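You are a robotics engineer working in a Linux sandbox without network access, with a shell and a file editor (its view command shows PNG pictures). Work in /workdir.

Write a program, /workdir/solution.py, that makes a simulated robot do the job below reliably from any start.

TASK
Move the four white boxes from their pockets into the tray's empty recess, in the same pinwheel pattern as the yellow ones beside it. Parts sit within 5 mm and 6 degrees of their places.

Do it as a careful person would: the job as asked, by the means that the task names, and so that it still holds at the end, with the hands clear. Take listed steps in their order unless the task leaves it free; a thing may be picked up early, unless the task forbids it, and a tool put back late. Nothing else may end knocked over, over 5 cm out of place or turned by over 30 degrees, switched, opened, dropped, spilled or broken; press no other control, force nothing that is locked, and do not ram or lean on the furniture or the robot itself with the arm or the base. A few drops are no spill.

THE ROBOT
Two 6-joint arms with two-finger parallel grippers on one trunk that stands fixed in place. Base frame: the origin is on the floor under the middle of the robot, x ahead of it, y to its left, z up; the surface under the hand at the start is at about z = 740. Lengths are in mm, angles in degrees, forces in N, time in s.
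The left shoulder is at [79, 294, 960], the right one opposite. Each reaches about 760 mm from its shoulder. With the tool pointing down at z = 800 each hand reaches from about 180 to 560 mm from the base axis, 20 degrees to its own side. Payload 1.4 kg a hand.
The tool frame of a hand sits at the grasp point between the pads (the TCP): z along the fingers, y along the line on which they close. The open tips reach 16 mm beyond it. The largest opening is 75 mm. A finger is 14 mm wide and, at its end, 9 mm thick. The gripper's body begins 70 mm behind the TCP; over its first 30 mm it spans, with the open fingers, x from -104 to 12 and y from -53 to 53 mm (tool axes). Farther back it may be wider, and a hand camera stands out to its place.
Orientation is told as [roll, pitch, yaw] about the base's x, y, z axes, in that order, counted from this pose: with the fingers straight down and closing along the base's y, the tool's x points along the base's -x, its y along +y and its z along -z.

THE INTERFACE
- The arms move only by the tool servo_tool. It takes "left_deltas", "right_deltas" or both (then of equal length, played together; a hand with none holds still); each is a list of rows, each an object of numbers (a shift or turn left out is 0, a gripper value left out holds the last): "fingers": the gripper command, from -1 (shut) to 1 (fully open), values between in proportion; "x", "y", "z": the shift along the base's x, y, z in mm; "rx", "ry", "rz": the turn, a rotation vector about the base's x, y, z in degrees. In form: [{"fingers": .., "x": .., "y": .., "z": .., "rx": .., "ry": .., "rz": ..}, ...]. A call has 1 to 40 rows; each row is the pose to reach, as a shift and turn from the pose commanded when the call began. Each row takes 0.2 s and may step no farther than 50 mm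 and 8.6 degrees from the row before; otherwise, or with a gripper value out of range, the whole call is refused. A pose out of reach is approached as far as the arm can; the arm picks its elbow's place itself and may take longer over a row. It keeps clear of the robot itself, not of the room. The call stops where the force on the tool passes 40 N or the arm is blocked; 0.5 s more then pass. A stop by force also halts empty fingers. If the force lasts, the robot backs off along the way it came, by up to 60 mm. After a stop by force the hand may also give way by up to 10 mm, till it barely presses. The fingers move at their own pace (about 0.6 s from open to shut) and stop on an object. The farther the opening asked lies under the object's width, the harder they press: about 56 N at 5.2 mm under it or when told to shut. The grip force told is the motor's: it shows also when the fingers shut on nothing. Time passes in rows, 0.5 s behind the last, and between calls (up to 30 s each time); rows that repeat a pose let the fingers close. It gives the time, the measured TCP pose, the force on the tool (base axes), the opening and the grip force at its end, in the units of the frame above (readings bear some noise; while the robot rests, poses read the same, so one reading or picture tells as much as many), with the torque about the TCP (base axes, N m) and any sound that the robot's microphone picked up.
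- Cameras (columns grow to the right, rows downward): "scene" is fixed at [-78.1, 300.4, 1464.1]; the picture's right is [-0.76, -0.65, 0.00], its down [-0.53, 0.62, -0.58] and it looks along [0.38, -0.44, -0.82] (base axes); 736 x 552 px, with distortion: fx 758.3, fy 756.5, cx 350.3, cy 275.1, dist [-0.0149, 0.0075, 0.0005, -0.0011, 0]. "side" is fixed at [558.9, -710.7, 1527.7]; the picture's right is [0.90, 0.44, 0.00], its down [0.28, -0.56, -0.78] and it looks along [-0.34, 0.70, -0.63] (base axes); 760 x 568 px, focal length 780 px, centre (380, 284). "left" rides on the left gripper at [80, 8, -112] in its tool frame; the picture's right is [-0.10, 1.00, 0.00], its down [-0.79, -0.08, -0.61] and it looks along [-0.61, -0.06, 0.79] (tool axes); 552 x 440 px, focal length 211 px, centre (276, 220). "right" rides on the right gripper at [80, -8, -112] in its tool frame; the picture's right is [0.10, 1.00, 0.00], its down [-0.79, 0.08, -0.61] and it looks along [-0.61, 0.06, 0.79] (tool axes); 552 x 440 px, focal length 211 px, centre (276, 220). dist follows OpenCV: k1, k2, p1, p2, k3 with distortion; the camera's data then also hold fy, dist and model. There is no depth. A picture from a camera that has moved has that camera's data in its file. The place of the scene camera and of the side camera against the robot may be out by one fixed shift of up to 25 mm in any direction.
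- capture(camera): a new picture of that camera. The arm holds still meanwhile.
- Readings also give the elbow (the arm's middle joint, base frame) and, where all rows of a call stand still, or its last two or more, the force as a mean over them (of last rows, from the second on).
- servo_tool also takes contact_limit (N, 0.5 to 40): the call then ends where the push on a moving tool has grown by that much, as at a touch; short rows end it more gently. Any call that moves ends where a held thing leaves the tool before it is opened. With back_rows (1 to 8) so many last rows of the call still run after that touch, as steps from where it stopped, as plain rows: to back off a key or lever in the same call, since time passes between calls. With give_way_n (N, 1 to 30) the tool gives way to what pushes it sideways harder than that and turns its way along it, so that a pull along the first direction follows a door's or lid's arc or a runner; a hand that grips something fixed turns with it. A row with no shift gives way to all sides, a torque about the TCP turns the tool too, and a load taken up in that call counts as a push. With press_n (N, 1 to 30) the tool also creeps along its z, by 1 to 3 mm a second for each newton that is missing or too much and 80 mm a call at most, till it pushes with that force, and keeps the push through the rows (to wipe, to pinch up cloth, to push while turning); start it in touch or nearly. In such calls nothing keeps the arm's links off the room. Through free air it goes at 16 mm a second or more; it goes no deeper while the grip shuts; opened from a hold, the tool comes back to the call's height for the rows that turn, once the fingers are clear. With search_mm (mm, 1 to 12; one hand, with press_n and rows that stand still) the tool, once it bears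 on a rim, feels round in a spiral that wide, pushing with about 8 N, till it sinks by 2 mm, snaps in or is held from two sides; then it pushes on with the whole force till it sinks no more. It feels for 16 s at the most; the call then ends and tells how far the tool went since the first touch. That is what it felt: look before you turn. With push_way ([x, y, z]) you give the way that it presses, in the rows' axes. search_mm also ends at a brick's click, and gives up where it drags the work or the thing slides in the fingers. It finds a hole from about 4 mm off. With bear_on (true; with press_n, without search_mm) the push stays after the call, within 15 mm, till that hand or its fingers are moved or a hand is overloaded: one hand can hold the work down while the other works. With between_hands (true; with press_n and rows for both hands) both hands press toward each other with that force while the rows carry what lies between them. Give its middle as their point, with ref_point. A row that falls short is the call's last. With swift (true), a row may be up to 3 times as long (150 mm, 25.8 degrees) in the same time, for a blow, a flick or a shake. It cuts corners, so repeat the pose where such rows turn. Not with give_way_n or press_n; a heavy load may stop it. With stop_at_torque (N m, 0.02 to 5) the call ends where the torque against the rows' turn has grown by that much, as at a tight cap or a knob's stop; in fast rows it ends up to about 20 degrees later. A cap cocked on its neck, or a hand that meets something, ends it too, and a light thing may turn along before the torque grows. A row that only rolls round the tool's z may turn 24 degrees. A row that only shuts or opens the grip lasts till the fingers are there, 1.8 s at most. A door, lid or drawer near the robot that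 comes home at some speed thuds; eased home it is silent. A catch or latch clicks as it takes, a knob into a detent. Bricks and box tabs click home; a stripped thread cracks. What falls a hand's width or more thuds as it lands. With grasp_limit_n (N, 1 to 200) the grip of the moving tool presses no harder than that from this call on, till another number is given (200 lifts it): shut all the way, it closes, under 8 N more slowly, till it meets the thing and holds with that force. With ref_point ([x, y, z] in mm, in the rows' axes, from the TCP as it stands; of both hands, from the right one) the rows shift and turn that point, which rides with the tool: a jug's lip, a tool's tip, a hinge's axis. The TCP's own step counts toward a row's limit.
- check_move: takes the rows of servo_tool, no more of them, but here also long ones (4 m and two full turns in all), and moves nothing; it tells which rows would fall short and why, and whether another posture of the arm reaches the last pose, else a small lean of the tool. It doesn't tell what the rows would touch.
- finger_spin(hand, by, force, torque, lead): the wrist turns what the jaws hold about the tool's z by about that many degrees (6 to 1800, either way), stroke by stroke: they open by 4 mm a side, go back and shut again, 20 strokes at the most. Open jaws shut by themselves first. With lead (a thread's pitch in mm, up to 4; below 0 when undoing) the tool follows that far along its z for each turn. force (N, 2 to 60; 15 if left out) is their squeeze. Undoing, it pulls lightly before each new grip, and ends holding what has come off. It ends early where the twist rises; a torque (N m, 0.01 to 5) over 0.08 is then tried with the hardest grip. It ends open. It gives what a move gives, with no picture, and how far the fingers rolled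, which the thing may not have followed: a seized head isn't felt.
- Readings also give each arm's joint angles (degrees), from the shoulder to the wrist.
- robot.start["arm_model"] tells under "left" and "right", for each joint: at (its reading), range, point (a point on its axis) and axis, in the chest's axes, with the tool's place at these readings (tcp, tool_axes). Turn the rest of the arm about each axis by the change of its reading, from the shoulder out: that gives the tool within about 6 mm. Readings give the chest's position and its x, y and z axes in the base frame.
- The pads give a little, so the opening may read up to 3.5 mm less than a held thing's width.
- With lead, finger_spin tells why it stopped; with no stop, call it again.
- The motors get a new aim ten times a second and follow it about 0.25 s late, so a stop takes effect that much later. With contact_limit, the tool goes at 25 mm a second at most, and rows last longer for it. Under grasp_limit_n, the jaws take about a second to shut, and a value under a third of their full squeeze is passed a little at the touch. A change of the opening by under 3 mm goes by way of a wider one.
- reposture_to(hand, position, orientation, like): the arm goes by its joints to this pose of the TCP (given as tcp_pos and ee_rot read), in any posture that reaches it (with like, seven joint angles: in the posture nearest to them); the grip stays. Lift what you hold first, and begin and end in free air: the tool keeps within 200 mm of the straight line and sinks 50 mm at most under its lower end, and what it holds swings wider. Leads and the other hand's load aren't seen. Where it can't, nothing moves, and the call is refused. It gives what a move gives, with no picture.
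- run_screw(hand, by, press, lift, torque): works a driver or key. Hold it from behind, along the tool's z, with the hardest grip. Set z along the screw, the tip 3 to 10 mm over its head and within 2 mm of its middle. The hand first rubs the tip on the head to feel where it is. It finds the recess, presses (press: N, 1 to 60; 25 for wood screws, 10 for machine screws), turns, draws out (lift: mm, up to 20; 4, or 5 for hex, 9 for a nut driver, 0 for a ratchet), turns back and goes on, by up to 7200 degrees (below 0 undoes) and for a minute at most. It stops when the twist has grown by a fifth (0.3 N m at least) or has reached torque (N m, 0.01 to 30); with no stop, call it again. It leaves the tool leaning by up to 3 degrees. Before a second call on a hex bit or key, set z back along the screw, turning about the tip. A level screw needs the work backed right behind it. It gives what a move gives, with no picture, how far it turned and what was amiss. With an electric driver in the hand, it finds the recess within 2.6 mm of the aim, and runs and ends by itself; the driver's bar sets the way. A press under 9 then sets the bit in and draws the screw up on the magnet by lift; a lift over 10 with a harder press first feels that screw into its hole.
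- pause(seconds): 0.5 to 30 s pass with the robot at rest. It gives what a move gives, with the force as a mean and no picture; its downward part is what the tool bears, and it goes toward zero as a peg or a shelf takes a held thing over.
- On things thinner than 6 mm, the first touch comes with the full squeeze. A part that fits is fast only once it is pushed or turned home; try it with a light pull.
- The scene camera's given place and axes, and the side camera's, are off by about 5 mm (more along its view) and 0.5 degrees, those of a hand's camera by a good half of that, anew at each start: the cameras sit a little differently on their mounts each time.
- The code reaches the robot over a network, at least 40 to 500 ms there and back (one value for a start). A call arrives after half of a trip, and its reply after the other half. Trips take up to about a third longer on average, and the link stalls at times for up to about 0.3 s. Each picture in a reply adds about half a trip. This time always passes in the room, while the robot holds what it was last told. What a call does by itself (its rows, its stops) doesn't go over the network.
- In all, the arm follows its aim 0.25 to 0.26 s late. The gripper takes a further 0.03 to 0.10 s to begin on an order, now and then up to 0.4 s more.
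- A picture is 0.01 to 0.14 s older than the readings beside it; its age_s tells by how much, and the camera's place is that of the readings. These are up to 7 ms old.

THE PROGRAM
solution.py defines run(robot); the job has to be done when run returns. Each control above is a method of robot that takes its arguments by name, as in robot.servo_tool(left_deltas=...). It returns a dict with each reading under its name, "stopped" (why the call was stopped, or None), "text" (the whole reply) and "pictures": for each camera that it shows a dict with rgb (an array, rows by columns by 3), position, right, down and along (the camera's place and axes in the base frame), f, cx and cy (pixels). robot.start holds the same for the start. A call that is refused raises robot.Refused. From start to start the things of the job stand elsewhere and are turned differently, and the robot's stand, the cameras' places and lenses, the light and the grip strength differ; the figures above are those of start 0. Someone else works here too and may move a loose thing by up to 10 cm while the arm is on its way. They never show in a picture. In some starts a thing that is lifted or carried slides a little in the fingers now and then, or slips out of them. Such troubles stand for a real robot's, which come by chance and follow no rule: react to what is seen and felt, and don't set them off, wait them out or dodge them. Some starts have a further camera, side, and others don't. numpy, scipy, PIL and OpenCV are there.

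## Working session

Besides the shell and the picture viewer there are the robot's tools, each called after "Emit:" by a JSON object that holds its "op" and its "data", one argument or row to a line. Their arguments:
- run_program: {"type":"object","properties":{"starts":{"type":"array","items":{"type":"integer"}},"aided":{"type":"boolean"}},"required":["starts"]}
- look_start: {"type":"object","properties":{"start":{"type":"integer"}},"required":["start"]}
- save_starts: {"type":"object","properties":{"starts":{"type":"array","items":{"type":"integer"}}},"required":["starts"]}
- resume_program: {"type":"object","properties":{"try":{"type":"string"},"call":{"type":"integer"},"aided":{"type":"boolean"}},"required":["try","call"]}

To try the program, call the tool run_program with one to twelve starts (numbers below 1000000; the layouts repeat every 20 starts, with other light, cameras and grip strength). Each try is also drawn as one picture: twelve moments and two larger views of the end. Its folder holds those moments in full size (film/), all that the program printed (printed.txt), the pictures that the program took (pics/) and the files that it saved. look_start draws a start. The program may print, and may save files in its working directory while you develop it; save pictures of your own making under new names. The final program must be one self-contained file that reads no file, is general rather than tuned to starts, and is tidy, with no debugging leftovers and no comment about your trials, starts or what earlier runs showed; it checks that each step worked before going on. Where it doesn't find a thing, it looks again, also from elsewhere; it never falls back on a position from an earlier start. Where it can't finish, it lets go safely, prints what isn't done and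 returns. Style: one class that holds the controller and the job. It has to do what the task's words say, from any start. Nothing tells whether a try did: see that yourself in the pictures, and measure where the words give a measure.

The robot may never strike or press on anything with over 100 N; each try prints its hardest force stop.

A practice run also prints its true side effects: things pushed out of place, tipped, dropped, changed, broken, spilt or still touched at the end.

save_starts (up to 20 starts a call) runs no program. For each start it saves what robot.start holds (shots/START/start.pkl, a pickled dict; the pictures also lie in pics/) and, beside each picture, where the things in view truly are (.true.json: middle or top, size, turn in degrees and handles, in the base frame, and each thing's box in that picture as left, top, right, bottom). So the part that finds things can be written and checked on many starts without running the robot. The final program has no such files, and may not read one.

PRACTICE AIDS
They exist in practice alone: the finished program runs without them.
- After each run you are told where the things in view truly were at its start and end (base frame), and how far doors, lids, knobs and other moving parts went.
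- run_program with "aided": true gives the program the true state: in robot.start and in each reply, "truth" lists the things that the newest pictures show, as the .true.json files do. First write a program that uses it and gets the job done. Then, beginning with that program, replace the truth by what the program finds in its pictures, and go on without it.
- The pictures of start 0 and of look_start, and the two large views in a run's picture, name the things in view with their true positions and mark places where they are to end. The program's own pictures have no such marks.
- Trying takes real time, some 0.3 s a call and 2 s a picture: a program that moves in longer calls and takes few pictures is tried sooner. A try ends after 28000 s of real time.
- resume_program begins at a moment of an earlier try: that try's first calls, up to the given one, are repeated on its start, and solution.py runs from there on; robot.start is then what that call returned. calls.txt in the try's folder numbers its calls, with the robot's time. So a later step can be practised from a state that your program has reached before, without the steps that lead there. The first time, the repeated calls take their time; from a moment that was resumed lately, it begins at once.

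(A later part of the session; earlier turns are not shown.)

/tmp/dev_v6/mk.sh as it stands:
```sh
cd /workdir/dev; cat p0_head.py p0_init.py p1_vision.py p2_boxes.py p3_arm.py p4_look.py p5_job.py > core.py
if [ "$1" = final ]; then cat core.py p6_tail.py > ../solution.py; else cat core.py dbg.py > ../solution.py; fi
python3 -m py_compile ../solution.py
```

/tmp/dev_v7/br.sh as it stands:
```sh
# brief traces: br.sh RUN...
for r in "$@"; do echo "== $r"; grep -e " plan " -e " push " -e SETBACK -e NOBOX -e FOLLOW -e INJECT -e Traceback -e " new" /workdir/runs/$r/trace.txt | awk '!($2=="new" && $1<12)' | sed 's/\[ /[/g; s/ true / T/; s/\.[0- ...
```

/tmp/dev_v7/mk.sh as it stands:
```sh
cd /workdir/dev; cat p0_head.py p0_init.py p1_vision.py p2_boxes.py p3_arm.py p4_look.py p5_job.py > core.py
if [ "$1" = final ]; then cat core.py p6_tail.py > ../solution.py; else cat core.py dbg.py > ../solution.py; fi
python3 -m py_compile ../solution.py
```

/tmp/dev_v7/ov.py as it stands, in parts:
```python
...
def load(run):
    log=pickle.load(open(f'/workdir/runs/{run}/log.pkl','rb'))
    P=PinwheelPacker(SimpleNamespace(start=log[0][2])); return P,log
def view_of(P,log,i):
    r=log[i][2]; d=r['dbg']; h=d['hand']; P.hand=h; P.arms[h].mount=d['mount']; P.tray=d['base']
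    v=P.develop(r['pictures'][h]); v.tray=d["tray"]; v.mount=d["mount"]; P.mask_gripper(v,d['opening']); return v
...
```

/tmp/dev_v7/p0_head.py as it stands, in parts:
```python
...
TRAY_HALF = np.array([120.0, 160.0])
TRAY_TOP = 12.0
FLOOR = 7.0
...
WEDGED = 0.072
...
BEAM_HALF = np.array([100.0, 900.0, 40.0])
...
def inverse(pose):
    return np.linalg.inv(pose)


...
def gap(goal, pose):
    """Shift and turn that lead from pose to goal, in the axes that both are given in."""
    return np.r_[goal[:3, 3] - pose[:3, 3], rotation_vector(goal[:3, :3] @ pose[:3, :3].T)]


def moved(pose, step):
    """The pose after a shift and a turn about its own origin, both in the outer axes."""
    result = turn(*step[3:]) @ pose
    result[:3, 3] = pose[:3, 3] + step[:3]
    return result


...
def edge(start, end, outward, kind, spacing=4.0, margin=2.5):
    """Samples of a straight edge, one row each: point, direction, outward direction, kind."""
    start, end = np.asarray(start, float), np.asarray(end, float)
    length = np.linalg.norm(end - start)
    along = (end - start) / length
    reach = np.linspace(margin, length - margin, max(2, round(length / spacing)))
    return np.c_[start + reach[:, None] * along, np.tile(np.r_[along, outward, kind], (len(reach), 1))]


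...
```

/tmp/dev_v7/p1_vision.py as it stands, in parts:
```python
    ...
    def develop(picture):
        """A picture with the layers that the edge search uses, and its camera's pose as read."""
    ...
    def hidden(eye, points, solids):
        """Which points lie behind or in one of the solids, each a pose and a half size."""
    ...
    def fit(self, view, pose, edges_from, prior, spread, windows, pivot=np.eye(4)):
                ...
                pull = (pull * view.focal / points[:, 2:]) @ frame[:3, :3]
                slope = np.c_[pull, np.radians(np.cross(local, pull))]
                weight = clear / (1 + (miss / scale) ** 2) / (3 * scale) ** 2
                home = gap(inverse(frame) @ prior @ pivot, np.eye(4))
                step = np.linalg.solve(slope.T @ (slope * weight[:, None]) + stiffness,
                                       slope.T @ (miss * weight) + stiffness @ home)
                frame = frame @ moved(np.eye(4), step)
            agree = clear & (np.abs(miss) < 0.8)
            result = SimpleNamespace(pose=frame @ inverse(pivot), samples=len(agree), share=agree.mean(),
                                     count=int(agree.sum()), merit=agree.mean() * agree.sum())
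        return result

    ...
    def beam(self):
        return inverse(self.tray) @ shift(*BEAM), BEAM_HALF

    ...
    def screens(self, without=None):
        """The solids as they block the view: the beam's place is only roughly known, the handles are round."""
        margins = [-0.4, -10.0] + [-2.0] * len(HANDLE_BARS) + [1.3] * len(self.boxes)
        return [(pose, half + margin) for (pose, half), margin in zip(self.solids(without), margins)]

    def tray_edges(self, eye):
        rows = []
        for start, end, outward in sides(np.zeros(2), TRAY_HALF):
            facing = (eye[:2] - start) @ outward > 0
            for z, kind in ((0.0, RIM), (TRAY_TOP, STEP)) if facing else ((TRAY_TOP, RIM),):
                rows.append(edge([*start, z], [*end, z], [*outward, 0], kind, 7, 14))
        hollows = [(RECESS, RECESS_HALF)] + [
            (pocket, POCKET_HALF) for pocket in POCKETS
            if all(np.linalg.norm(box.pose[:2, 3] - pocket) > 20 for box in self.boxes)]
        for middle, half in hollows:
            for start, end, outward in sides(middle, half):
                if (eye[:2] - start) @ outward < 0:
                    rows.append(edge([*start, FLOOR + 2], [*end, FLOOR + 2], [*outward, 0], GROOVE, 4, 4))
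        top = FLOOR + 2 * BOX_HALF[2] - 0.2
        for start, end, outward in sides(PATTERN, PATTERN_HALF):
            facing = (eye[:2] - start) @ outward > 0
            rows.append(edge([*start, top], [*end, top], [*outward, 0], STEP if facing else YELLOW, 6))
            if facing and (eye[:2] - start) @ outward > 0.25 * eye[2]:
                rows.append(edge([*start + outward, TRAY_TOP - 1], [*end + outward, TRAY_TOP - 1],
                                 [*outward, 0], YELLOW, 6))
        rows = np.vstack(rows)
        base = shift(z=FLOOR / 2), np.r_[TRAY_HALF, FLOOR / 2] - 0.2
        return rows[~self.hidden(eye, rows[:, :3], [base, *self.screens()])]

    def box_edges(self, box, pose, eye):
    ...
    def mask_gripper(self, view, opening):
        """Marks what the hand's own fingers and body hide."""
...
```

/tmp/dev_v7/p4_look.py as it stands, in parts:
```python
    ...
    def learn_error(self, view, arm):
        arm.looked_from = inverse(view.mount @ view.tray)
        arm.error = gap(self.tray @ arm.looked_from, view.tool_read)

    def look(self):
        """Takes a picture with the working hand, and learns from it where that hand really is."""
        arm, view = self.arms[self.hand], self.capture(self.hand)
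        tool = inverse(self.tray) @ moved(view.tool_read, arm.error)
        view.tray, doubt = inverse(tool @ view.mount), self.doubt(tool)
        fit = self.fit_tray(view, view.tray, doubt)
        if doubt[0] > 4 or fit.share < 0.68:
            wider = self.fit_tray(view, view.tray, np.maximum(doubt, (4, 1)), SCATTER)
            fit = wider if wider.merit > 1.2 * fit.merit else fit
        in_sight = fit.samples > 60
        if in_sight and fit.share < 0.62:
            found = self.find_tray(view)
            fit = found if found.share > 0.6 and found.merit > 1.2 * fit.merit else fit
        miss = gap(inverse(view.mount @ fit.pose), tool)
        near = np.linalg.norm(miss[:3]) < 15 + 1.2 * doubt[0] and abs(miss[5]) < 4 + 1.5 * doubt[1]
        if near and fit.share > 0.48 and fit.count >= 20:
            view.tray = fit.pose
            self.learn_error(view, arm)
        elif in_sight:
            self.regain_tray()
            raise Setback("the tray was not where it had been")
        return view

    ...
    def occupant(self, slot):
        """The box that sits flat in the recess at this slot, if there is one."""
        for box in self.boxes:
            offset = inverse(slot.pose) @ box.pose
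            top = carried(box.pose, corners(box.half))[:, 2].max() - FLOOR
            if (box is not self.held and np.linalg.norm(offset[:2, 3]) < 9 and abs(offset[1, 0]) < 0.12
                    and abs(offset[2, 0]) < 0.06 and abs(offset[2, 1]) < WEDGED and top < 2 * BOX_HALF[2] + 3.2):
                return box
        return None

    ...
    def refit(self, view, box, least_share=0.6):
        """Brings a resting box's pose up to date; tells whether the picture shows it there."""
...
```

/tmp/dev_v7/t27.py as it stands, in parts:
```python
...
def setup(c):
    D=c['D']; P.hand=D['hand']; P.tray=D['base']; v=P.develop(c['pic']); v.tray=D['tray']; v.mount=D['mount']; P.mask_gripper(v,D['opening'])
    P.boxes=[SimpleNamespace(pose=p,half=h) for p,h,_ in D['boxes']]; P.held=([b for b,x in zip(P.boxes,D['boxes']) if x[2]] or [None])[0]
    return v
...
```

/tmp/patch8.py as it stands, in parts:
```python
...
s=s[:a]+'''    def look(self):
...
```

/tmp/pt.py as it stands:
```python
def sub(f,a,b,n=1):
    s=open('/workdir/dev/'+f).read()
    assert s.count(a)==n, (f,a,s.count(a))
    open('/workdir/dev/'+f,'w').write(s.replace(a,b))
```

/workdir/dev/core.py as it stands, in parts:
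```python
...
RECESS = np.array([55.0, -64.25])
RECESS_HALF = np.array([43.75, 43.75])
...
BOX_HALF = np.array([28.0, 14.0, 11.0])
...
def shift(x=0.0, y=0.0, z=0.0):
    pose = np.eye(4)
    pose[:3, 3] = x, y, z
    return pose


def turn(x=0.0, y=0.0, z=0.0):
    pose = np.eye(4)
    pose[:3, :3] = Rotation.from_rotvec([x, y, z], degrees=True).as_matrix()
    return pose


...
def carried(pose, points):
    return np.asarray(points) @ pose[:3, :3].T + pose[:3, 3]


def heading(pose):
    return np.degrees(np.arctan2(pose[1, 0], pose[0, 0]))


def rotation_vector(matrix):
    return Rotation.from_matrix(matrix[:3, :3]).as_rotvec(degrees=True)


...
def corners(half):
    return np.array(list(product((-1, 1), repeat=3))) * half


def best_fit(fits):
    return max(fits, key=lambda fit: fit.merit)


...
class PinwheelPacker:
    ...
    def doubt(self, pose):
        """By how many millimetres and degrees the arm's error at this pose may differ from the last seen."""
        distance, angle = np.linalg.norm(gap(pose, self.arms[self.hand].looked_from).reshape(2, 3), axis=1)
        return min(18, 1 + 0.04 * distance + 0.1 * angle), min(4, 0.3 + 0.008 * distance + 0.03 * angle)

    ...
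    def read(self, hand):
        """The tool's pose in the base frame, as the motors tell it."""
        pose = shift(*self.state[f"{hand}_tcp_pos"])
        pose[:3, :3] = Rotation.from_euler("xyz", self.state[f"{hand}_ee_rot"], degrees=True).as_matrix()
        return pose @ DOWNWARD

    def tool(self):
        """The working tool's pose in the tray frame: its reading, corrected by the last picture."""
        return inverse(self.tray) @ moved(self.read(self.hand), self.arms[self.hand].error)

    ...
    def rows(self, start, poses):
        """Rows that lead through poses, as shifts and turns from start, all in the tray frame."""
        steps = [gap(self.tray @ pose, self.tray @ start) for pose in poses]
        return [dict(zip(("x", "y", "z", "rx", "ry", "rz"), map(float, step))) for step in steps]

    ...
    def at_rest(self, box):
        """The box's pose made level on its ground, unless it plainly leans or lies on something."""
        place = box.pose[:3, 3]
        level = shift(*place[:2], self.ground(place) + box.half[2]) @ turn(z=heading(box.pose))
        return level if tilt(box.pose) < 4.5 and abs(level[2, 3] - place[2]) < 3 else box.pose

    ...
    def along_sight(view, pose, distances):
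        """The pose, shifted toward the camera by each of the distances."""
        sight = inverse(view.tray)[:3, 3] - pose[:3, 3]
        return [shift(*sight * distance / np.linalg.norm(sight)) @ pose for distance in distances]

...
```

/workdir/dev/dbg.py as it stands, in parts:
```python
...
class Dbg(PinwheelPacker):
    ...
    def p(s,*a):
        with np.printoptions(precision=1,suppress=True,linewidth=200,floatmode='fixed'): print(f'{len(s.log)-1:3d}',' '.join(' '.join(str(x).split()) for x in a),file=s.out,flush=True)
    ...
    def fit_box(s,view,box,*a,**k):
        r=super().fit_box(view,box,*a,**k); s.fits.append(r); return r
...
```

```bash
cd /workdir/dev; cat t27.py | head -20; cat > t35.py <<'EOF'
"""on-rim boxes"""
from t27 import *
import time
def variant(v,box,mode):
    prior=P.at_rest(box)
    fit=best_fit(P.fit_box(v,box,prior,[4,4,1.2,6,2,5],w) for w in ((3,2,1.5),(7,4,2.5,1.5)))
    if fit.share<(0.9 if mode<2 else 1.01):
        starts=P.along_sight(v,fit.pose,(-5,0,5))
        if mode: starts+=[shift(z=0)@starts[2]@turn(y=a) for a in (-5,5)]
        other=best_fit(P.fit_box(v,box,prior,[4,4,3,6,3 if not mode else 5,5],(3,2,1.5),start=s) for s in starts)
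        fit=other if other.merit>(1.2 if mode<2 else 1.1)*fit.merit and other.share>0.85 else fit
    return fit
for c in cases:
    its=[it for it in c['items'] if not it[4] and it[1][0]>0 and it[1][2]>=20 and it[1][2]<22.5 and 3<=it[3]<=6]
    if not its: continue
    v=setup(c)
    for k,w,yaw,tl,held,pose in its:
        b=P.boxes[k]; s=''
        for m in range(3):
            f=variant(v,b,m); p=f.pose; s+=f' | {(p[:3,3]-w).round(0).astype(int)} {rotation_vector(turn(z=-heading(p))@p)[1]:.0f} {f.share:.2f} {f.count}'
        print(c['run'][:3]+c['run'][9:],c['i'],w.astype(int),tl,s,flush=True)
EOF
export OMP_NUM_THREADS=1 OPENBLAS_NUM_THREADS=1; python3 t35.py > /tmp/t35.txt; wc -l /tmp/t35.txt; awk 'NR%3==0' /tmp/t35.txt | sed 's/\[ */[/g; s/  */ /g' | head -50
```

```text
"""resting-box refit variants"""
from ov import *
st,cases=pickle.load(open('/tmp/cases.pkl','rb')); P=PinwheelPacker(SimpleNamespace(start=st))
def setup(c):
    D=c['D']; P.hand=D['hand']; P.tray=D['base']; v=P.develop(c['pic']); v.tray=D['tray']; v.mount=D['mount']; P.mask_gripper(v,D['opening'])
    P.boxes=[SimpleNamespace(pose=p,half=h) for p,h,_ in D['boxes']]; P.held=([b for b,x in zip(P.boxes,D['boxes']) if x[2]] or [None])[0]
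    return v
def A(v,box):
    prior=P.at_rest(box)
    return best_fit(P.fit_box(v,box,prior,[4,4,1.2,2,2,5],w) for w in ((3,2,1.5),(7,4,2.5,1.5)))
def B(v,box,sz=3,sr=5):
    prior=P.at_rest(box); s=inverse(v.tray)[:3,3]-prior[:3,3]; s/=np.linalg.norm(s)
    fits=[P.fit_box(v,box,prior,[4,4,sz,sr,sr,5],(7,4,2.5,1.5))]+[P.fit_box(v,box,prior,[4,4,sz,sr,sr,5],(3,2,1.5),start=shift(*s*d)@prior) for d in (0,-5,5)]
    return best_fit(fits)
def C(v,box):
    prior=P.at_rest(box); s=inverse(v.tray)[:3,3]-prior[:3,3]; s/=np.linalg.norm(s)
    fits=[P.fit_box(v,box,prior,[4,4,4,6,6,5],(7,4,2.5,1.5))]+[P.fit_box(v,box,prior,[4,4,4,6,6,5],(3,2,1.5),start=prior@o) for o in (np.eye(4),shift(z=2.3)@turn(x=9),shift(z=2.3)@turn(x=-9))]+[P.fit_box(v,box,prior,[4,4,4,6,6,5],(3,2,1.5),start=shift(*s*d)@prior) for d in (-5,5)]
    return best_fit(fits)
if __name__=='__main__':
    out=[]
154 /tmp/t35.txt
017107 153 [87 -91 21] 5 | [0 1 -1] 3 0.94 78 | [0 1 -1] 4 0.95 79 | [0 1 -1] 4 0.95 79
017108 157 [88 -91 21] 5 | [0 1 -1] 4 0.95 80 | [0 1 -1] 5 0.96 81 | [0 1 -1] 5 0.96 81
01711 178 [20 -37 21] 6 | [0 0 2] 1 0.81 68 | [0 0 2] 1 0.81 68 | [0 0 0] 3 0.88 74
01711 189 [20 -37 21] 6 | [-1 1 2] 1 0.76 63 | [-1 1 2] 1 0.76 63 | [-1 1 2] 1 0.76 63
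017110 160 [25 -37 21] 5 | [3 4 -3] 1 0.92 67 | [3 4 -3] 1 0.92 67 | [3 4 -3] 1 0.92 67
01712 148 [21 -38 21] 5 | [0 1 1] 1 0.69 58 | [0 -1 0] 5 0.86 72 | [0 -1 0] 5 0.86 72
01712 157 [21 -38 21] 5 | [-1 1 1] 1 0.81 68 | [-1 1 1] 1 0.81 68 | [-1 1 1] 1 0.81 68
018123 158 [22 -38 21] 5 | [-1 -1 1] 2 0.89 67 | [-1 -1 1] 2 0.89 67 | [-1 -1 1] 2 0.89 67
018125 180 [23 -37 21] 5 | [1 0 1] 4 0.97 71 | [1 0 1] 4 0.97 71 | [1 0 1] 4 0.97 71
018129 205 [87 -91 21] 5 | [-1 0 -3] 0 0.84 59 | [1 0 -2] 7 1.00 75 | [1 0 -2] 7 1.00 75
018129 211 [87 -91 21] 5 | [-2 3 -3] 2 0.89 66 | [-2 3 -3] 2 0.89 66 | [-2 3 -3] 2 0.89 66
01813 158 [22 -37 21] 5 | [1 3 -2] 1 0.85 67 | [1 2 -1] 4 0.99 73 | [1 2 -1] 4 0.99 73
01813 164 [22 -37 21] 5 | [2 4 -2] 0 0.81 60 | [1 2 0] 3 0.89 67 | [1 2 0] 3 0.89 67
01814 181 [88 -91 21] 5 | [0 0 -1] 3 0.90 60 | [0 -1 1] 1 0.63 53 | [0 -1 1] 1 0.63 53
01814 194 [88 -91 21] 5 | [0 1 -1] 5 0.83 75 | [0 1 -1] 5 0.83 75 | [0 1 -1] 5 0.83 75
01815 217 [21 -37 21] 5 | [0 -1 0] 4 1.00 75 | [0 -1 0] 4 1.00 75 | [0 -1 0] 4 1.00 75
01815 227 [21 -37 21] 5 | [0 -2 0] 3 0.97 58 | [0 -1 0] 3 0.97 58 | [0 -1 0] 3 0.97 58
01816 161 [19 -37 21] 6 | [-1 1 2] 1 0.80 60 | [-1 1 2] 1 0.80 60 | [-1 1 2] 1 0.80 60
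01818 171 [23 -38 21] 5 | [0 1 0] 6 0.95 83 | [0 1 0] 6 0.95 83 | [0 1 0] 6 0.95 83
01819 158 [20 -38 21] 6 | [0 -1 2] 1 0.86 69 | [0 -1 2] 1 0.86 69 | [0 -1 2] 1 0.86 69
019140 161 [24 -38 21] 5 | [0 -2 -2] -0 0.86 72 | [0 -2 -2] -1 0.86 72 | [0 -2 -2] -1 0.86 72
019141 263 [19 -37 21] 6 | [-1 1 2] 1 0.71 60 | [-1 1 2] 1 0.71 60 | [-1 1 2] 1 0.71 60
019144 160 [25 -36 21] 5 | [1 1 -1] 3 0.99 76 | [1 1 -1] 4 0.94 78 | [1 1 -1] 4 0.94 78
019144 165 [25 -36 21] 5 | [1 1 -1] 3 0.94 75 | [1 1 0] 4 0.99 80 | [1 1 0] 4 0.99 80
019146 194 [20 -37 21] 6 | [1 -1 1] 2 0.83 70 | [1 -1 1] 2 0.83 70 | [1 0 1] 6 0.94 68
019146 199 [20 -37 21] 6 | [0 -1 2] 1 0.78 63 | [0 -1 2] 3 0.92 65 | [0 -1 2] 3 0.92 65
019147 321 [26 -36 21] 5 | [1 1 -1] -2 0.95 80 | [1 1 0] -3 0.96 81 | [1 1 0] -3 0.96 81
020143 239 [21 -37 21] 6 | [-1 0 1] 2 0.80 60 | [-1 0 1] 2 0.80 60 | [-1 -1 1] 4 0.97 57
020143 244 [21 -37 21] 6 | [0 -1 0] 5 0.86 70 | [0 -1 0] 5 0.86 70 | [0 -1 0] 5 0.86 70
020150 128 [21 -37 21] 5 | [0 -1 1] 2 0.87 69 | [0 -1 1] 2 0.87 69 | [0 -1 2] 3 0.99 68
020150 161 [85 -62 21] 6 | [1 -1 0] 3 0.95 78 | [1 -1 0] 3 0.95 78 | [1 -1 0] 3 0.95 78
020150 168 [85 -61 21] 5 | [1 -1 0] 3 0.94 51 | [1 -1 0] 3 0.94 51 | [1 -1 0] 3 0.94 51
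020150 186 [78 -61 20] 4 | [1 0 0] 3 0.97 74 | [1 0 0] 3 0.97 74 | [1 0 0] 3 0.97 74
020150 204 [74 -31 21] 5 | [0 -1 1] 1 0.85 71 | [0 -1 1] 1 0.85 71 | [1 -1 0] 5 0.92 77
020150 209 [74 -31 21] 5 | [0 -1 1] 4 0.89 75 | [0 -1 1] 4 0.89 75 | [0 -1 1] 4 0.89 75
020150 222 [27 -36 21] 5 | [2 1 -3] 2 1.00 80 | [2 1 -3] 2 1.00 80 | [2 1 -3] 2 1.00 80
020150 229 [27 -36 21] 5 | [2 3 -3] 2 0.92 59 | [2 3 -3] 2 0.92 59 | [2 2 -2] 4 0.95 71
020150 234 [27 -36 21] 5 | [3 4 -3] 2 0.97 62 | [3 4 -3] 2 0.97 62 | [2 3 -2] 4 0.99 73
020150 283 [89 -91 21] 5 | [-1 1 -1] 4 0.93 70 | [-1 1 -1] 5 0.93 70 | [-1 1 -1] 5 0.93 70
020151 143 [23 -38 21] 5 | [0 0 0] 4 0.97 73 | [0 0 0] 4 0.97 73 | [0 0 0] 4 0.97 73
020151 151 [23 -38 21] 5 | [0 0 0] 3 0.87 65 | [0 0 0] 3 0.87 65 | [0 0 0] 4 0.93 70
020152 176 [21 -38 21] 6 | [0 0 0] 5 0.95 70 | [0 0 0] 5 0.95 70 | [0 0 0] 5 0.95 70
020155 234 [91 -90 21] 6 | [3 3 2] -6 0.99 85 | [3 3 2] -6 0.99 85 | [3 3 2] -6 0.99 85
020157 140 [21 -38 21] 5 | [0 1 1] 2 0.87 73 | [0 1 1] 2 0.87 73 | [0 1 1] 2 0.87 73
020157 145 [21 -38 21] 5 | [-2 2 2] 2 0.73 61 | [-2 2 2] 2 0.88 66 | [-2 2 2] 2 0.88 66
021160 214 [21 -37 21] 6 | [0 0 1] 5 0.79 73 | [0 0 1] 5 0.79 73 | [0 0 1] 5 0.79 73
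021163 174 [23 -37 21] 5 | [0 1 0] 5 0.96 71 | [0 1 0] 5 0.96 71 | [0 1 0] 5 0.96 71
021166 154 [19 -37 21] 6 | [1 1 0] 5 0.90 76 | [1 1 0] 5 0.90 76 | [1 1 0] 5 0.90 76
021166 341 [21 -37 21] 6 | [0 -1 2] 3 0.82 72 | [0 -1 2] 3 0.82 72 | [-1 -1 1] 4 0.91 75
021166 355 [21 -37 21] 6 | [0 -2 1] 1 0.77 57 | [-1 -2 2] 3 0.92 61 | [-1 -2 2] 3 0.92 61
```

```bash
cd /workdir/dev; cat > t36.py <<'EOF'
import re,sys,glob,numpy as np
from core import *
S=[];R=[]
for f in sorted(sum([glob.glob(f'/workdir/runs/{r}*/trace.txt') for r in sys.argv[1:]],[])):
    z=0
    for l in open(f):
        m=re.match(r'\s*(\d+) look \S+ \d+ tool \[(.*?)\]',l)
        if m: z=float(m[2].split()[2])
        m=re.match(r'\s*(\d+) (?:box|new) \[(.*?)\] ([\d.]+) (\d+) true \[(.*?)\] (\S+) (\d+)',l)
        if m:
            p=np.array(m[2].split(),float); t=np.array(m[5].split(),float)
            if np.abs(t[:2]-RECESS).max()<45 and np.linalg.norm(p[:3]-t)<9:
                pose=shift(*p[:3])@turn(z=p[5]); over=(np.abs(carried(pose,corners(BOX_HALF))[:,:2]-RECESS)-RECESS_HALF).max()
                if t[2]<=18 and int(m[7])<2: S.append((over,z,f.split('/')[3],m[1]))
                elif over<9: R.append((round(over,1),f.split('/')[3],m[1],t.tolist(),m[7],p[2:5].tolist()))
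for nm,sel in (('survey',lambda s:s[1]>95),('near',lambda s:s[1]<=95)):
    print(nm,np.percentile([s[0] for s in S if sel(s)],[50,90,99,100]),sorted([s for s in S if sel(s)])[-4:])
for r in R[::3]: print(r)
EOF
python3 t36.py 017 018 019 020 021 022
```

```text
survey [0.22439195 1.57439195 2.0470553  2.59641508] [(np.float64(2.188077739474238), 118.7, '019_start146', '86'), (np.float64(2.242442326372057), 113.7, '019_start146', '213'), (np.float64(2.398698534231258), 110.2, '018_start15', '183'), (np.float64(2.5964150787437177), 106.9, '020_start155', '227')]
near [-0.46955866  0.51192621  1.73739594  3.71894836] [(np.float64(1.5145394841992612), 77.9, '021_start160', '57'), (np.float64(1.698847871031191), 56.7, '021_start166', '30'), (np.float64(1.8664481518519835), 54.1, '017_start11', '47'), (np.float64(3.7189483621861257), 54.2, '019_start146', '117')]
(np.float64(-5.9), '018_start129', '33', [62.0, -61.0, 19.0], '0', [18.6, -1.7, -0.2])
(np.float64(0.9), '019_start141', '192', [85.0, -51.0, 18.0], '180', [18.0, 1.9, -0.1])
(np.float64(1.5), '019_start141', '276', [85.0, -51.0, 18.0], '180', [17.9, 1.1, 0.2])
(np.float64(3.5), '019_start147', '235', [23.0, -68.0, 20.0], '8', [19.4, 6.2, 0.6])
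(np.float64(0.0), '019_start147', '241', [23.0, -68.0, 20.0], '8', [20.0, 6.3, -0.0])
(np.float64(-0.6), '019_start147', '331', [43.0, -37.0, 18.0], '180', [18.1, 0.4, 0.5])
(np.float64(6.3), '020_start150', '84', [56.0, -33.0, 21.0], '7', [20.8, -6.7, -0.4])
(np.float64(7.3), '020_start150', '90', [56.0, -33.0, 21.0], '7', [20.5, 7.6, 1.2])
(np.float64(6.9), '020_start150', '95', [56.0, -33.0, 21.0], '7', [20.7, 7.6, 1.9])
(np.float64(-0.8), '020_start150', '136', [40.0, -36.0, 20.0], '4', [18.2, 0.4, 1.2])
(np.float64(4.3), '020_start150', '176', [78.0, -61.0, 20.0], '4', [21.0, -4.6, -2.3])
(np.float64(4.5), '020_start150', '181', [78.0, -61.0, 20.0], '4', [20.8, 6.3, 2.5])
(np.float64(4.9), '020_start150', '186', [78.0, -61.0, 20.0], '4', [20.4, 5.9, 3.1])
(np.float64(5.6), '020_start150', '192', [78.0, -62.0, 22.0], '5', [21.0, 4.9, 2.7])
(np.float64(2.4), '020_start155', '54', [47.0, -80.0, 23.0], '92', [22.3, -0.2, 1.0])
(np.float64(2.6), '020_start155', '59', [47.0, -80.0, 23.0], '92', [23.1, -0.1, 1.4])
(np.float64(1.6), '021_start167', '39', [23.0, -79.0, 20.0], '8', [18.5, 2.5, 0.4])
(np.float64(0.8), '021_start167', '148', [23.0, -80.0, 20.0], '8', [17.5, 2.8, 0.1])
(np.float64(-0.1), '021_start167', '210', [26.0, -80.0, 20.0], '7', [19.0, 5.3, -0.6])
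```

```bash
cd /workdir/dev; cat > /tmp/patch12.py <<'EOF'
from pt import sub
sub('p0_head.py','''    """Samples of a straight edge, one row each: point, direction, outward direction, kind."""''','''    """Samples of a straight edge, one row each: point, direction, outward direction, kind, chance of showing."""''')
sub('p0_head.py','np.r_[along, outward, kind]','np.r_[along, outward, kind, 1]')
sub('p1_vision.py','''            result = SimpleNamespace(pose=frame @ inverse(pivot), samples=len(agree), share=agree.mean(),
                                     count=int(agree.sum()), merit=agree.mean() * agree.sum())
''','''            count, samples = int(agree.sum()), np.maximum(agree, found.edges[:, 10]).sum()
            result = SimpleNamespace(pose=frame @ inverse(pivot), samples=samples, share=count / samples,
                                     count=count, merit=count ** 2 / samples)
''')
sub('p1_vision.py','''    def tray_edges(self, eye):
''','''    def in_sight(self, edges, pose, eye, screens):
        """Those edge samples of a body at pose that no screen hides; near the beam, they may be hidden all the same."""
        eye, points = carried(pose, eye), carried(pose, edges[:, :3])
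        edges[self.hidden(eye, points, [(self.beam()[0], BEAM_HALF + 8)]), 10] = 0.3
        return edges[~self.hidden(eye, points, screens)]

    def tray_edges(self, eye):
''')
sub('p1_vision.py','''        rows = np.vstack(rows)
        base = shift(z=FLOOR / 2), np.r_[TRAY_HALF, FLOOR / 2] - 0.2
        return rows[~self.hidden(eye, rows[:, :3], [base, *self.screens()])]
''','''        base = shift(z=FLOOR / 2), np.r_[TRAY_HALF, FLOOR / 2] - 0.2
        return self.in_sight(np.vstack(rows), np.eye(4), eye, [base, *self.screens()])
''')
sub('p1_vision.py','''        rows = np.vstack(rows)
        solids = self.screens(without=box) + [(shift(z=TRAY_TOP / 2), np.r_[TRAY_HALF, TRAY_TOP / 2])]
        return rows[~self.hidden(carried(pose, eye), carried(pose, rows[:, :3]), solids)]
''','''        tray = shift(z=TRAY_TOP / 2), np.r_[TRAY_HALF, TRAY_TOP / 2]
        return self.in_sight(np.vstack(rows), pose, eye, [tray, *self.screens(without=box)])
''')
sub('p4_look.py','''            top = carried(box.pose, corners(box.half))[:, 2].max() - FLOOR
            if (box is not self.held and np.linalg.norm(offset[:2, 3]) < 9 and abs(offset[1, 0]) < 0.12
                    and abs(offset[2, 0]) < 0.06 and abs(offset[2, 1]) < WEDGED and top < 2 * BOX_HALF[2] + 3.2):
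                return box
''','''            extent = np.abs(carried(box.pose, corners(box.half)) - [*RECESS, FLOOR]).max(0)
            if (box is not self.held and np.linalg.norm(offset[:2, 3]) < 9 and abs(offset[1, 0]) < 0.12
                    and abs(offset[2, 0]) < 0.06 and abs(offset[2, 1]) < WEDGED
                    and np.all(extent < np.r_[RECESS_HALF + 3.6, 2 * BOX_HALF[2] + 3.2])):
                return box
''')
EOF
cd /tmp && python3 patch12.py; cd /workdir/dev; sh mk.sh; cat > t37.py <<'EOF'
"""replay look + refit: run call..."""
from ov import *
P,log=load(sys.argv[1])
class Regain(Exception): pass
def rg(): raise Regain()
P.regain_tray=rg
for i in map(int,sys.argv[2:]):
    r=log[i][2]; h=r['pictures'].keys().__iter__().__next__()
    j=max(k for k in range(i) if log[k][2].get('dbg',{}).get('hand')==h)
    vj=view_of(P,log,j); arm=P.arms[h]; vj.tool_read=vj.read@inverse(arm.read_mount); P.learn_error(vj,arm)
    D=log[j][2]['dbg'] if 'dbg' not in r else r['dbg']
    P.boxes=[SimpleNamespace(pose=p,half=hf) for p,hf,hd in D['boxes']]
    v=P.develop(r['pictures'][h]); v.mount=arm.mount; v.tool_read=v.read@inverse(arm.read_mount); P.mask_gripper(v,D['opening'])
    P.capture=lambda c:v; fits=[]; f0=PinwheelPacker.fit
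    def fit(*a,**k): f=f0(P,*a,**k); fits.append(f); return f
    P.fit=fit; e0=arm.error.copy(); tool=inverse(P.tray)@moved(v.tool_read,arm.error); print(i,'doubt',np.array(P.doubt(tool)))
    try: P.look()
    except Regain: print('REGAIN')
    for f in sorted(fits,key=lambda f:-f.merit)[:5]: print(f'  {f.share:.2f} {f.count} {f.samples:.0f}',gap(inverse(v.mount@f.pose),tool).round(1),f.pose is v.tray)
    b=min(P.boxes,key=lambda b:np.linalg.norm(b.pose[:3,3]-tool[:3,3])); fits.clear(); ok=P.refit(v,b); print('  box',ok,b.pose[:3,3],max((f.share,f.count) for f in fits))
EOF
python3 t37.py 022_start302 112 119 135 150 162 169;  python3 t37.py 022_start301 136; python3 t37.py 022_start307 100
```

```text
112 doubt [12.74  2.95]
  0.67 80 119 [ 7.2  1.7  2.   0.7  4.4 -0.4] True
  0.67 80 120 [ 6.4  1.8  1.2  0.7  3.5 -0.4] False
  0.66 79 120 [ 6.8  1.6  1.7  0.7  4.  -0.4] False
  0.66 78 119 [ 7.1  1.5  2.2  0.8  4.4 -0.4] False
  0.65 78 120 [ 6.8  1.8  1.7  0.7  4.  -0.4] False
  box True [-157.61  -25.12   15.34] (np.float64(0.9523809523809523), 80)
119 doubt [1.34 0.38]
  0.69 50 72 [-0.4 -0.1  0.2 -0.   0.  -0. ] True
  box True [-157.94  -24.99   15.4 ] (np.float64(0.7462686567164182), 40)
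135 doubt [1.19 0.34]
REGAIN
  0.78 50 64 [ 247.4 -179.5   12.8    1.6    1.6   91.4] False
  0.78 50 64 [ 247.4 -179.5   12.7    1.6    1.6   91.4] False
  0.78 50 64 [ 247.4 -179.5   12.8    1.6    1.6   91.4] False
  0.78 50 64 [ 247.5 -179.5   12.8    1.6    1.6   91.4] False
  0.77 48 62 [ 239.9 -177.3    9.6    1.2    1.2   91.1] False
  box True [-157.52  -24.45   11.86] (np.float64(1.0), 84)
150 doubt [1.98 0.51]
REGAIN
  0.79 49 62 [ 251.2 -179.7   13.2    1.2    2.5   91.4] False
  0.79 49 62 [ 251.3 -179.7   13.2    1.2    2.5   91.4] False
  0.79 48 61 [ 242.8 -177.4    9.6    0.8    2.    91.1] False
  0.69 50 72 [ 310.3   59.3    0.1    3.6   -3.7 -178.5] False
  0.68 50 74 [-0.4 -4.3  2.9  1.   3.1  0.5] False
  box True [-156.4   -22.87   11.31] (np.float64(1.0), 84)
162 doubt [2.32 0.61]
  0.70 57 82 [-1.8  1.4  0.4 -0.3  0.1  0.1] False
  0.70 57 82 [-1.8  1.4  0.4 -0.3  0.1  0.1] False
  0.70 57 82 [-1.8  1.4  0.4 -0.3  0.1  0.1] False
  0.70 57 82 [-1.9  1.4  0.4 -0.3  0.1  0.1] False
  0.70 57 82 [-1.8  1.4  0.4 -0.3  0.1  0.1] False
  box True [-157.01  -25.06   14.35] (np.float64(0.9649122807017543), 77)
169 doubt [1.25 0.36]
  0.74 55 74 [-0.8 -0.5 -0.1 -0.   0.  -0.1] True
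  box True [-157.92  -24.93   15.77] (np.float64(0.7606679035250467), 41)
136 doubt [16.47  4.  ]
  0.80 82 102 [ 1.8 -4.8  6.1 -1.3  1.9  1.1] True
  0.80 82 102 [ 1.8 -4.8  6.1 -1.3  1.9  1.1] False
  0.80 82 102 [ 1.8 -4.8  6.1 -1.3  1.9  1.1] False
  0.80 82 102 [ 1.8 -4.8  6.1 -1.3  1.9  1.1] False
  0.79 81 102 [ 1.8 -4.8  6.1 -1.3  1.9  1.1] False
  box True [-115.85 -194.6    16.09] (np.float64(0.9880952380952381), 83)
100 doubt [16.11  3.91]
  0.88 60 68 [ 3.  -6.4  7.  -1.   0.3  0.1] False
  0.88 60 68 [ 3.  -6.4  6.9 -0.9  0.3  0.1] False
  0.88 60 68 [ 3.1 -6.4  6.9 -0.9  0.3  0.1] False
  0.88 60 68 [ 3.  -6.4  6.9 -0.9  0.3  0.1] False
  0.87 59 68 [ 3.2 -6.6  7.2 -1.   0.4  0.2] True
  box True [-119.48 -205.29   15.26] (np.float64(1.0), 84)
```

```bash
cd /workdir/dev; cat > /tmp/patch13.py <<'EOF'
from pt import sub
sub('p4_look.py','fit = found if found.share > 0.6 and found.merit > 1.2 * fit.merit else fit','fit = found if found.share > 0.6 and found.count > 70 and found.merit > 1.2 * fit.merit else fit')
EOF
cd /tmp && python3 patch13.py; cd /workdir/dev; sh mk.sh; python3 t37.py 022_start302 135 150 | grep -v False; sh br.sh 022_start307 022_start309 022_start316; grep -c . ../runs/022_start30*/trace.txt
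```

```text
135 doubt [1.19 0.34]
  box True [-157.2   -24.37   11.75] (np.float64(1.0), 84)
150 doubt [1.98 0.51]
  box True [-156.99  -23.94   11.22] (np.float64(1.0), 84)
== 022_start307
  3 plan right box [-71 53 18 1 0 0] slot [26 -78 18 0 0 90] grip [0 2 16 0 -15 -90] 56 back 0 0 6 8.5s
 44 plan right box [-139 6 11 -2 -1 86] slot [40 -35 18 0 0 0] grip [0 1 16 0 5 90] 56 back 0 3 1 5.7s
 98 plan right box [-118 -204 11 1 1 150] slot [83 -50 18 0 0 -90] grip [-0 -1 16 0 -10 90] 56 back 0 0 1 4.0s
131 plan right box [-70 -51 18 -2 0 0] slot [90 -93 23 0 0 180] grip [0 2 16 0 -15 -90] 56 back 21 1 0 1.7s
164 push right axis 0 box [88 -90 20 -3 5 -179] way [-11 3 24 0 -15 -90] 0.0
== 022_start309
  3 plan right box [-149 -101 11 0 0 57] slot [26 -78 18 0 0 90] grip [-5 0 16 0 15 0] 28 back 0 5 2 8.9s
 36 plan right box [-150 82 10 1 0 84] slot [40 -35 18 0 0 0] grip [0 1 16 0 10 90] 56 back 0 1 1 4.3s
 78 plan right box [-71 -52 18 -3 0 0] slot [83 -50 18 0 0 -90] grip [-0 -2 16 0 -15 90] 56 back 0 0 1 3.5s
114 plan right box [-71 0 18 0 0 0] slot [90 -93 23 0 0 180] grip [0 2 16 0 -15 -90] 56 back 21 1 0 1.6s
155 push right axis 0 box [89 -90 20 0 5 -179] way [-11 3 24 0 -15 -90] 0.0
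== 022_start316
  3 plan left box [-125 -187 10 0 0 142] slot [26 -78 18 0 0 90] grip [0 2 16 0 -15 -90] 56 back 0 0 3 8.9s
 42 plan left box [-71 0 18 -1 0 0] slot [69 -93 18 0 0 180] grip [3 0 16 0 -20 180] 28 back 0 0 2 6.5s
 77 plan left box [-71 52 18 0 0 0] slot [83 -50 18 0 0 -90] grip [-2 0 16 0 -15 0] 28 back 0 0 2 4.0s
118 plan left box [-153 -111 10 0 0 99] slot [19 -35 23 0 0 0] grip [-0 -1 16 0 5 -90] 56 back 21 2 0 1.6s
150 push left axis 0 box [21 -38 20 0 4 0] way [-11 3 24 0 -15 -90] 0.0
../runs/022_start301/trace.txt:331
../runs/022_start302/trace.txt:398
../runs/022_start305/trace.txt:296
../runs/022_start306/trace.txt:250
../runs/022_start307/trace.txt:307
../runs/022_start309/trace.txt:295
```

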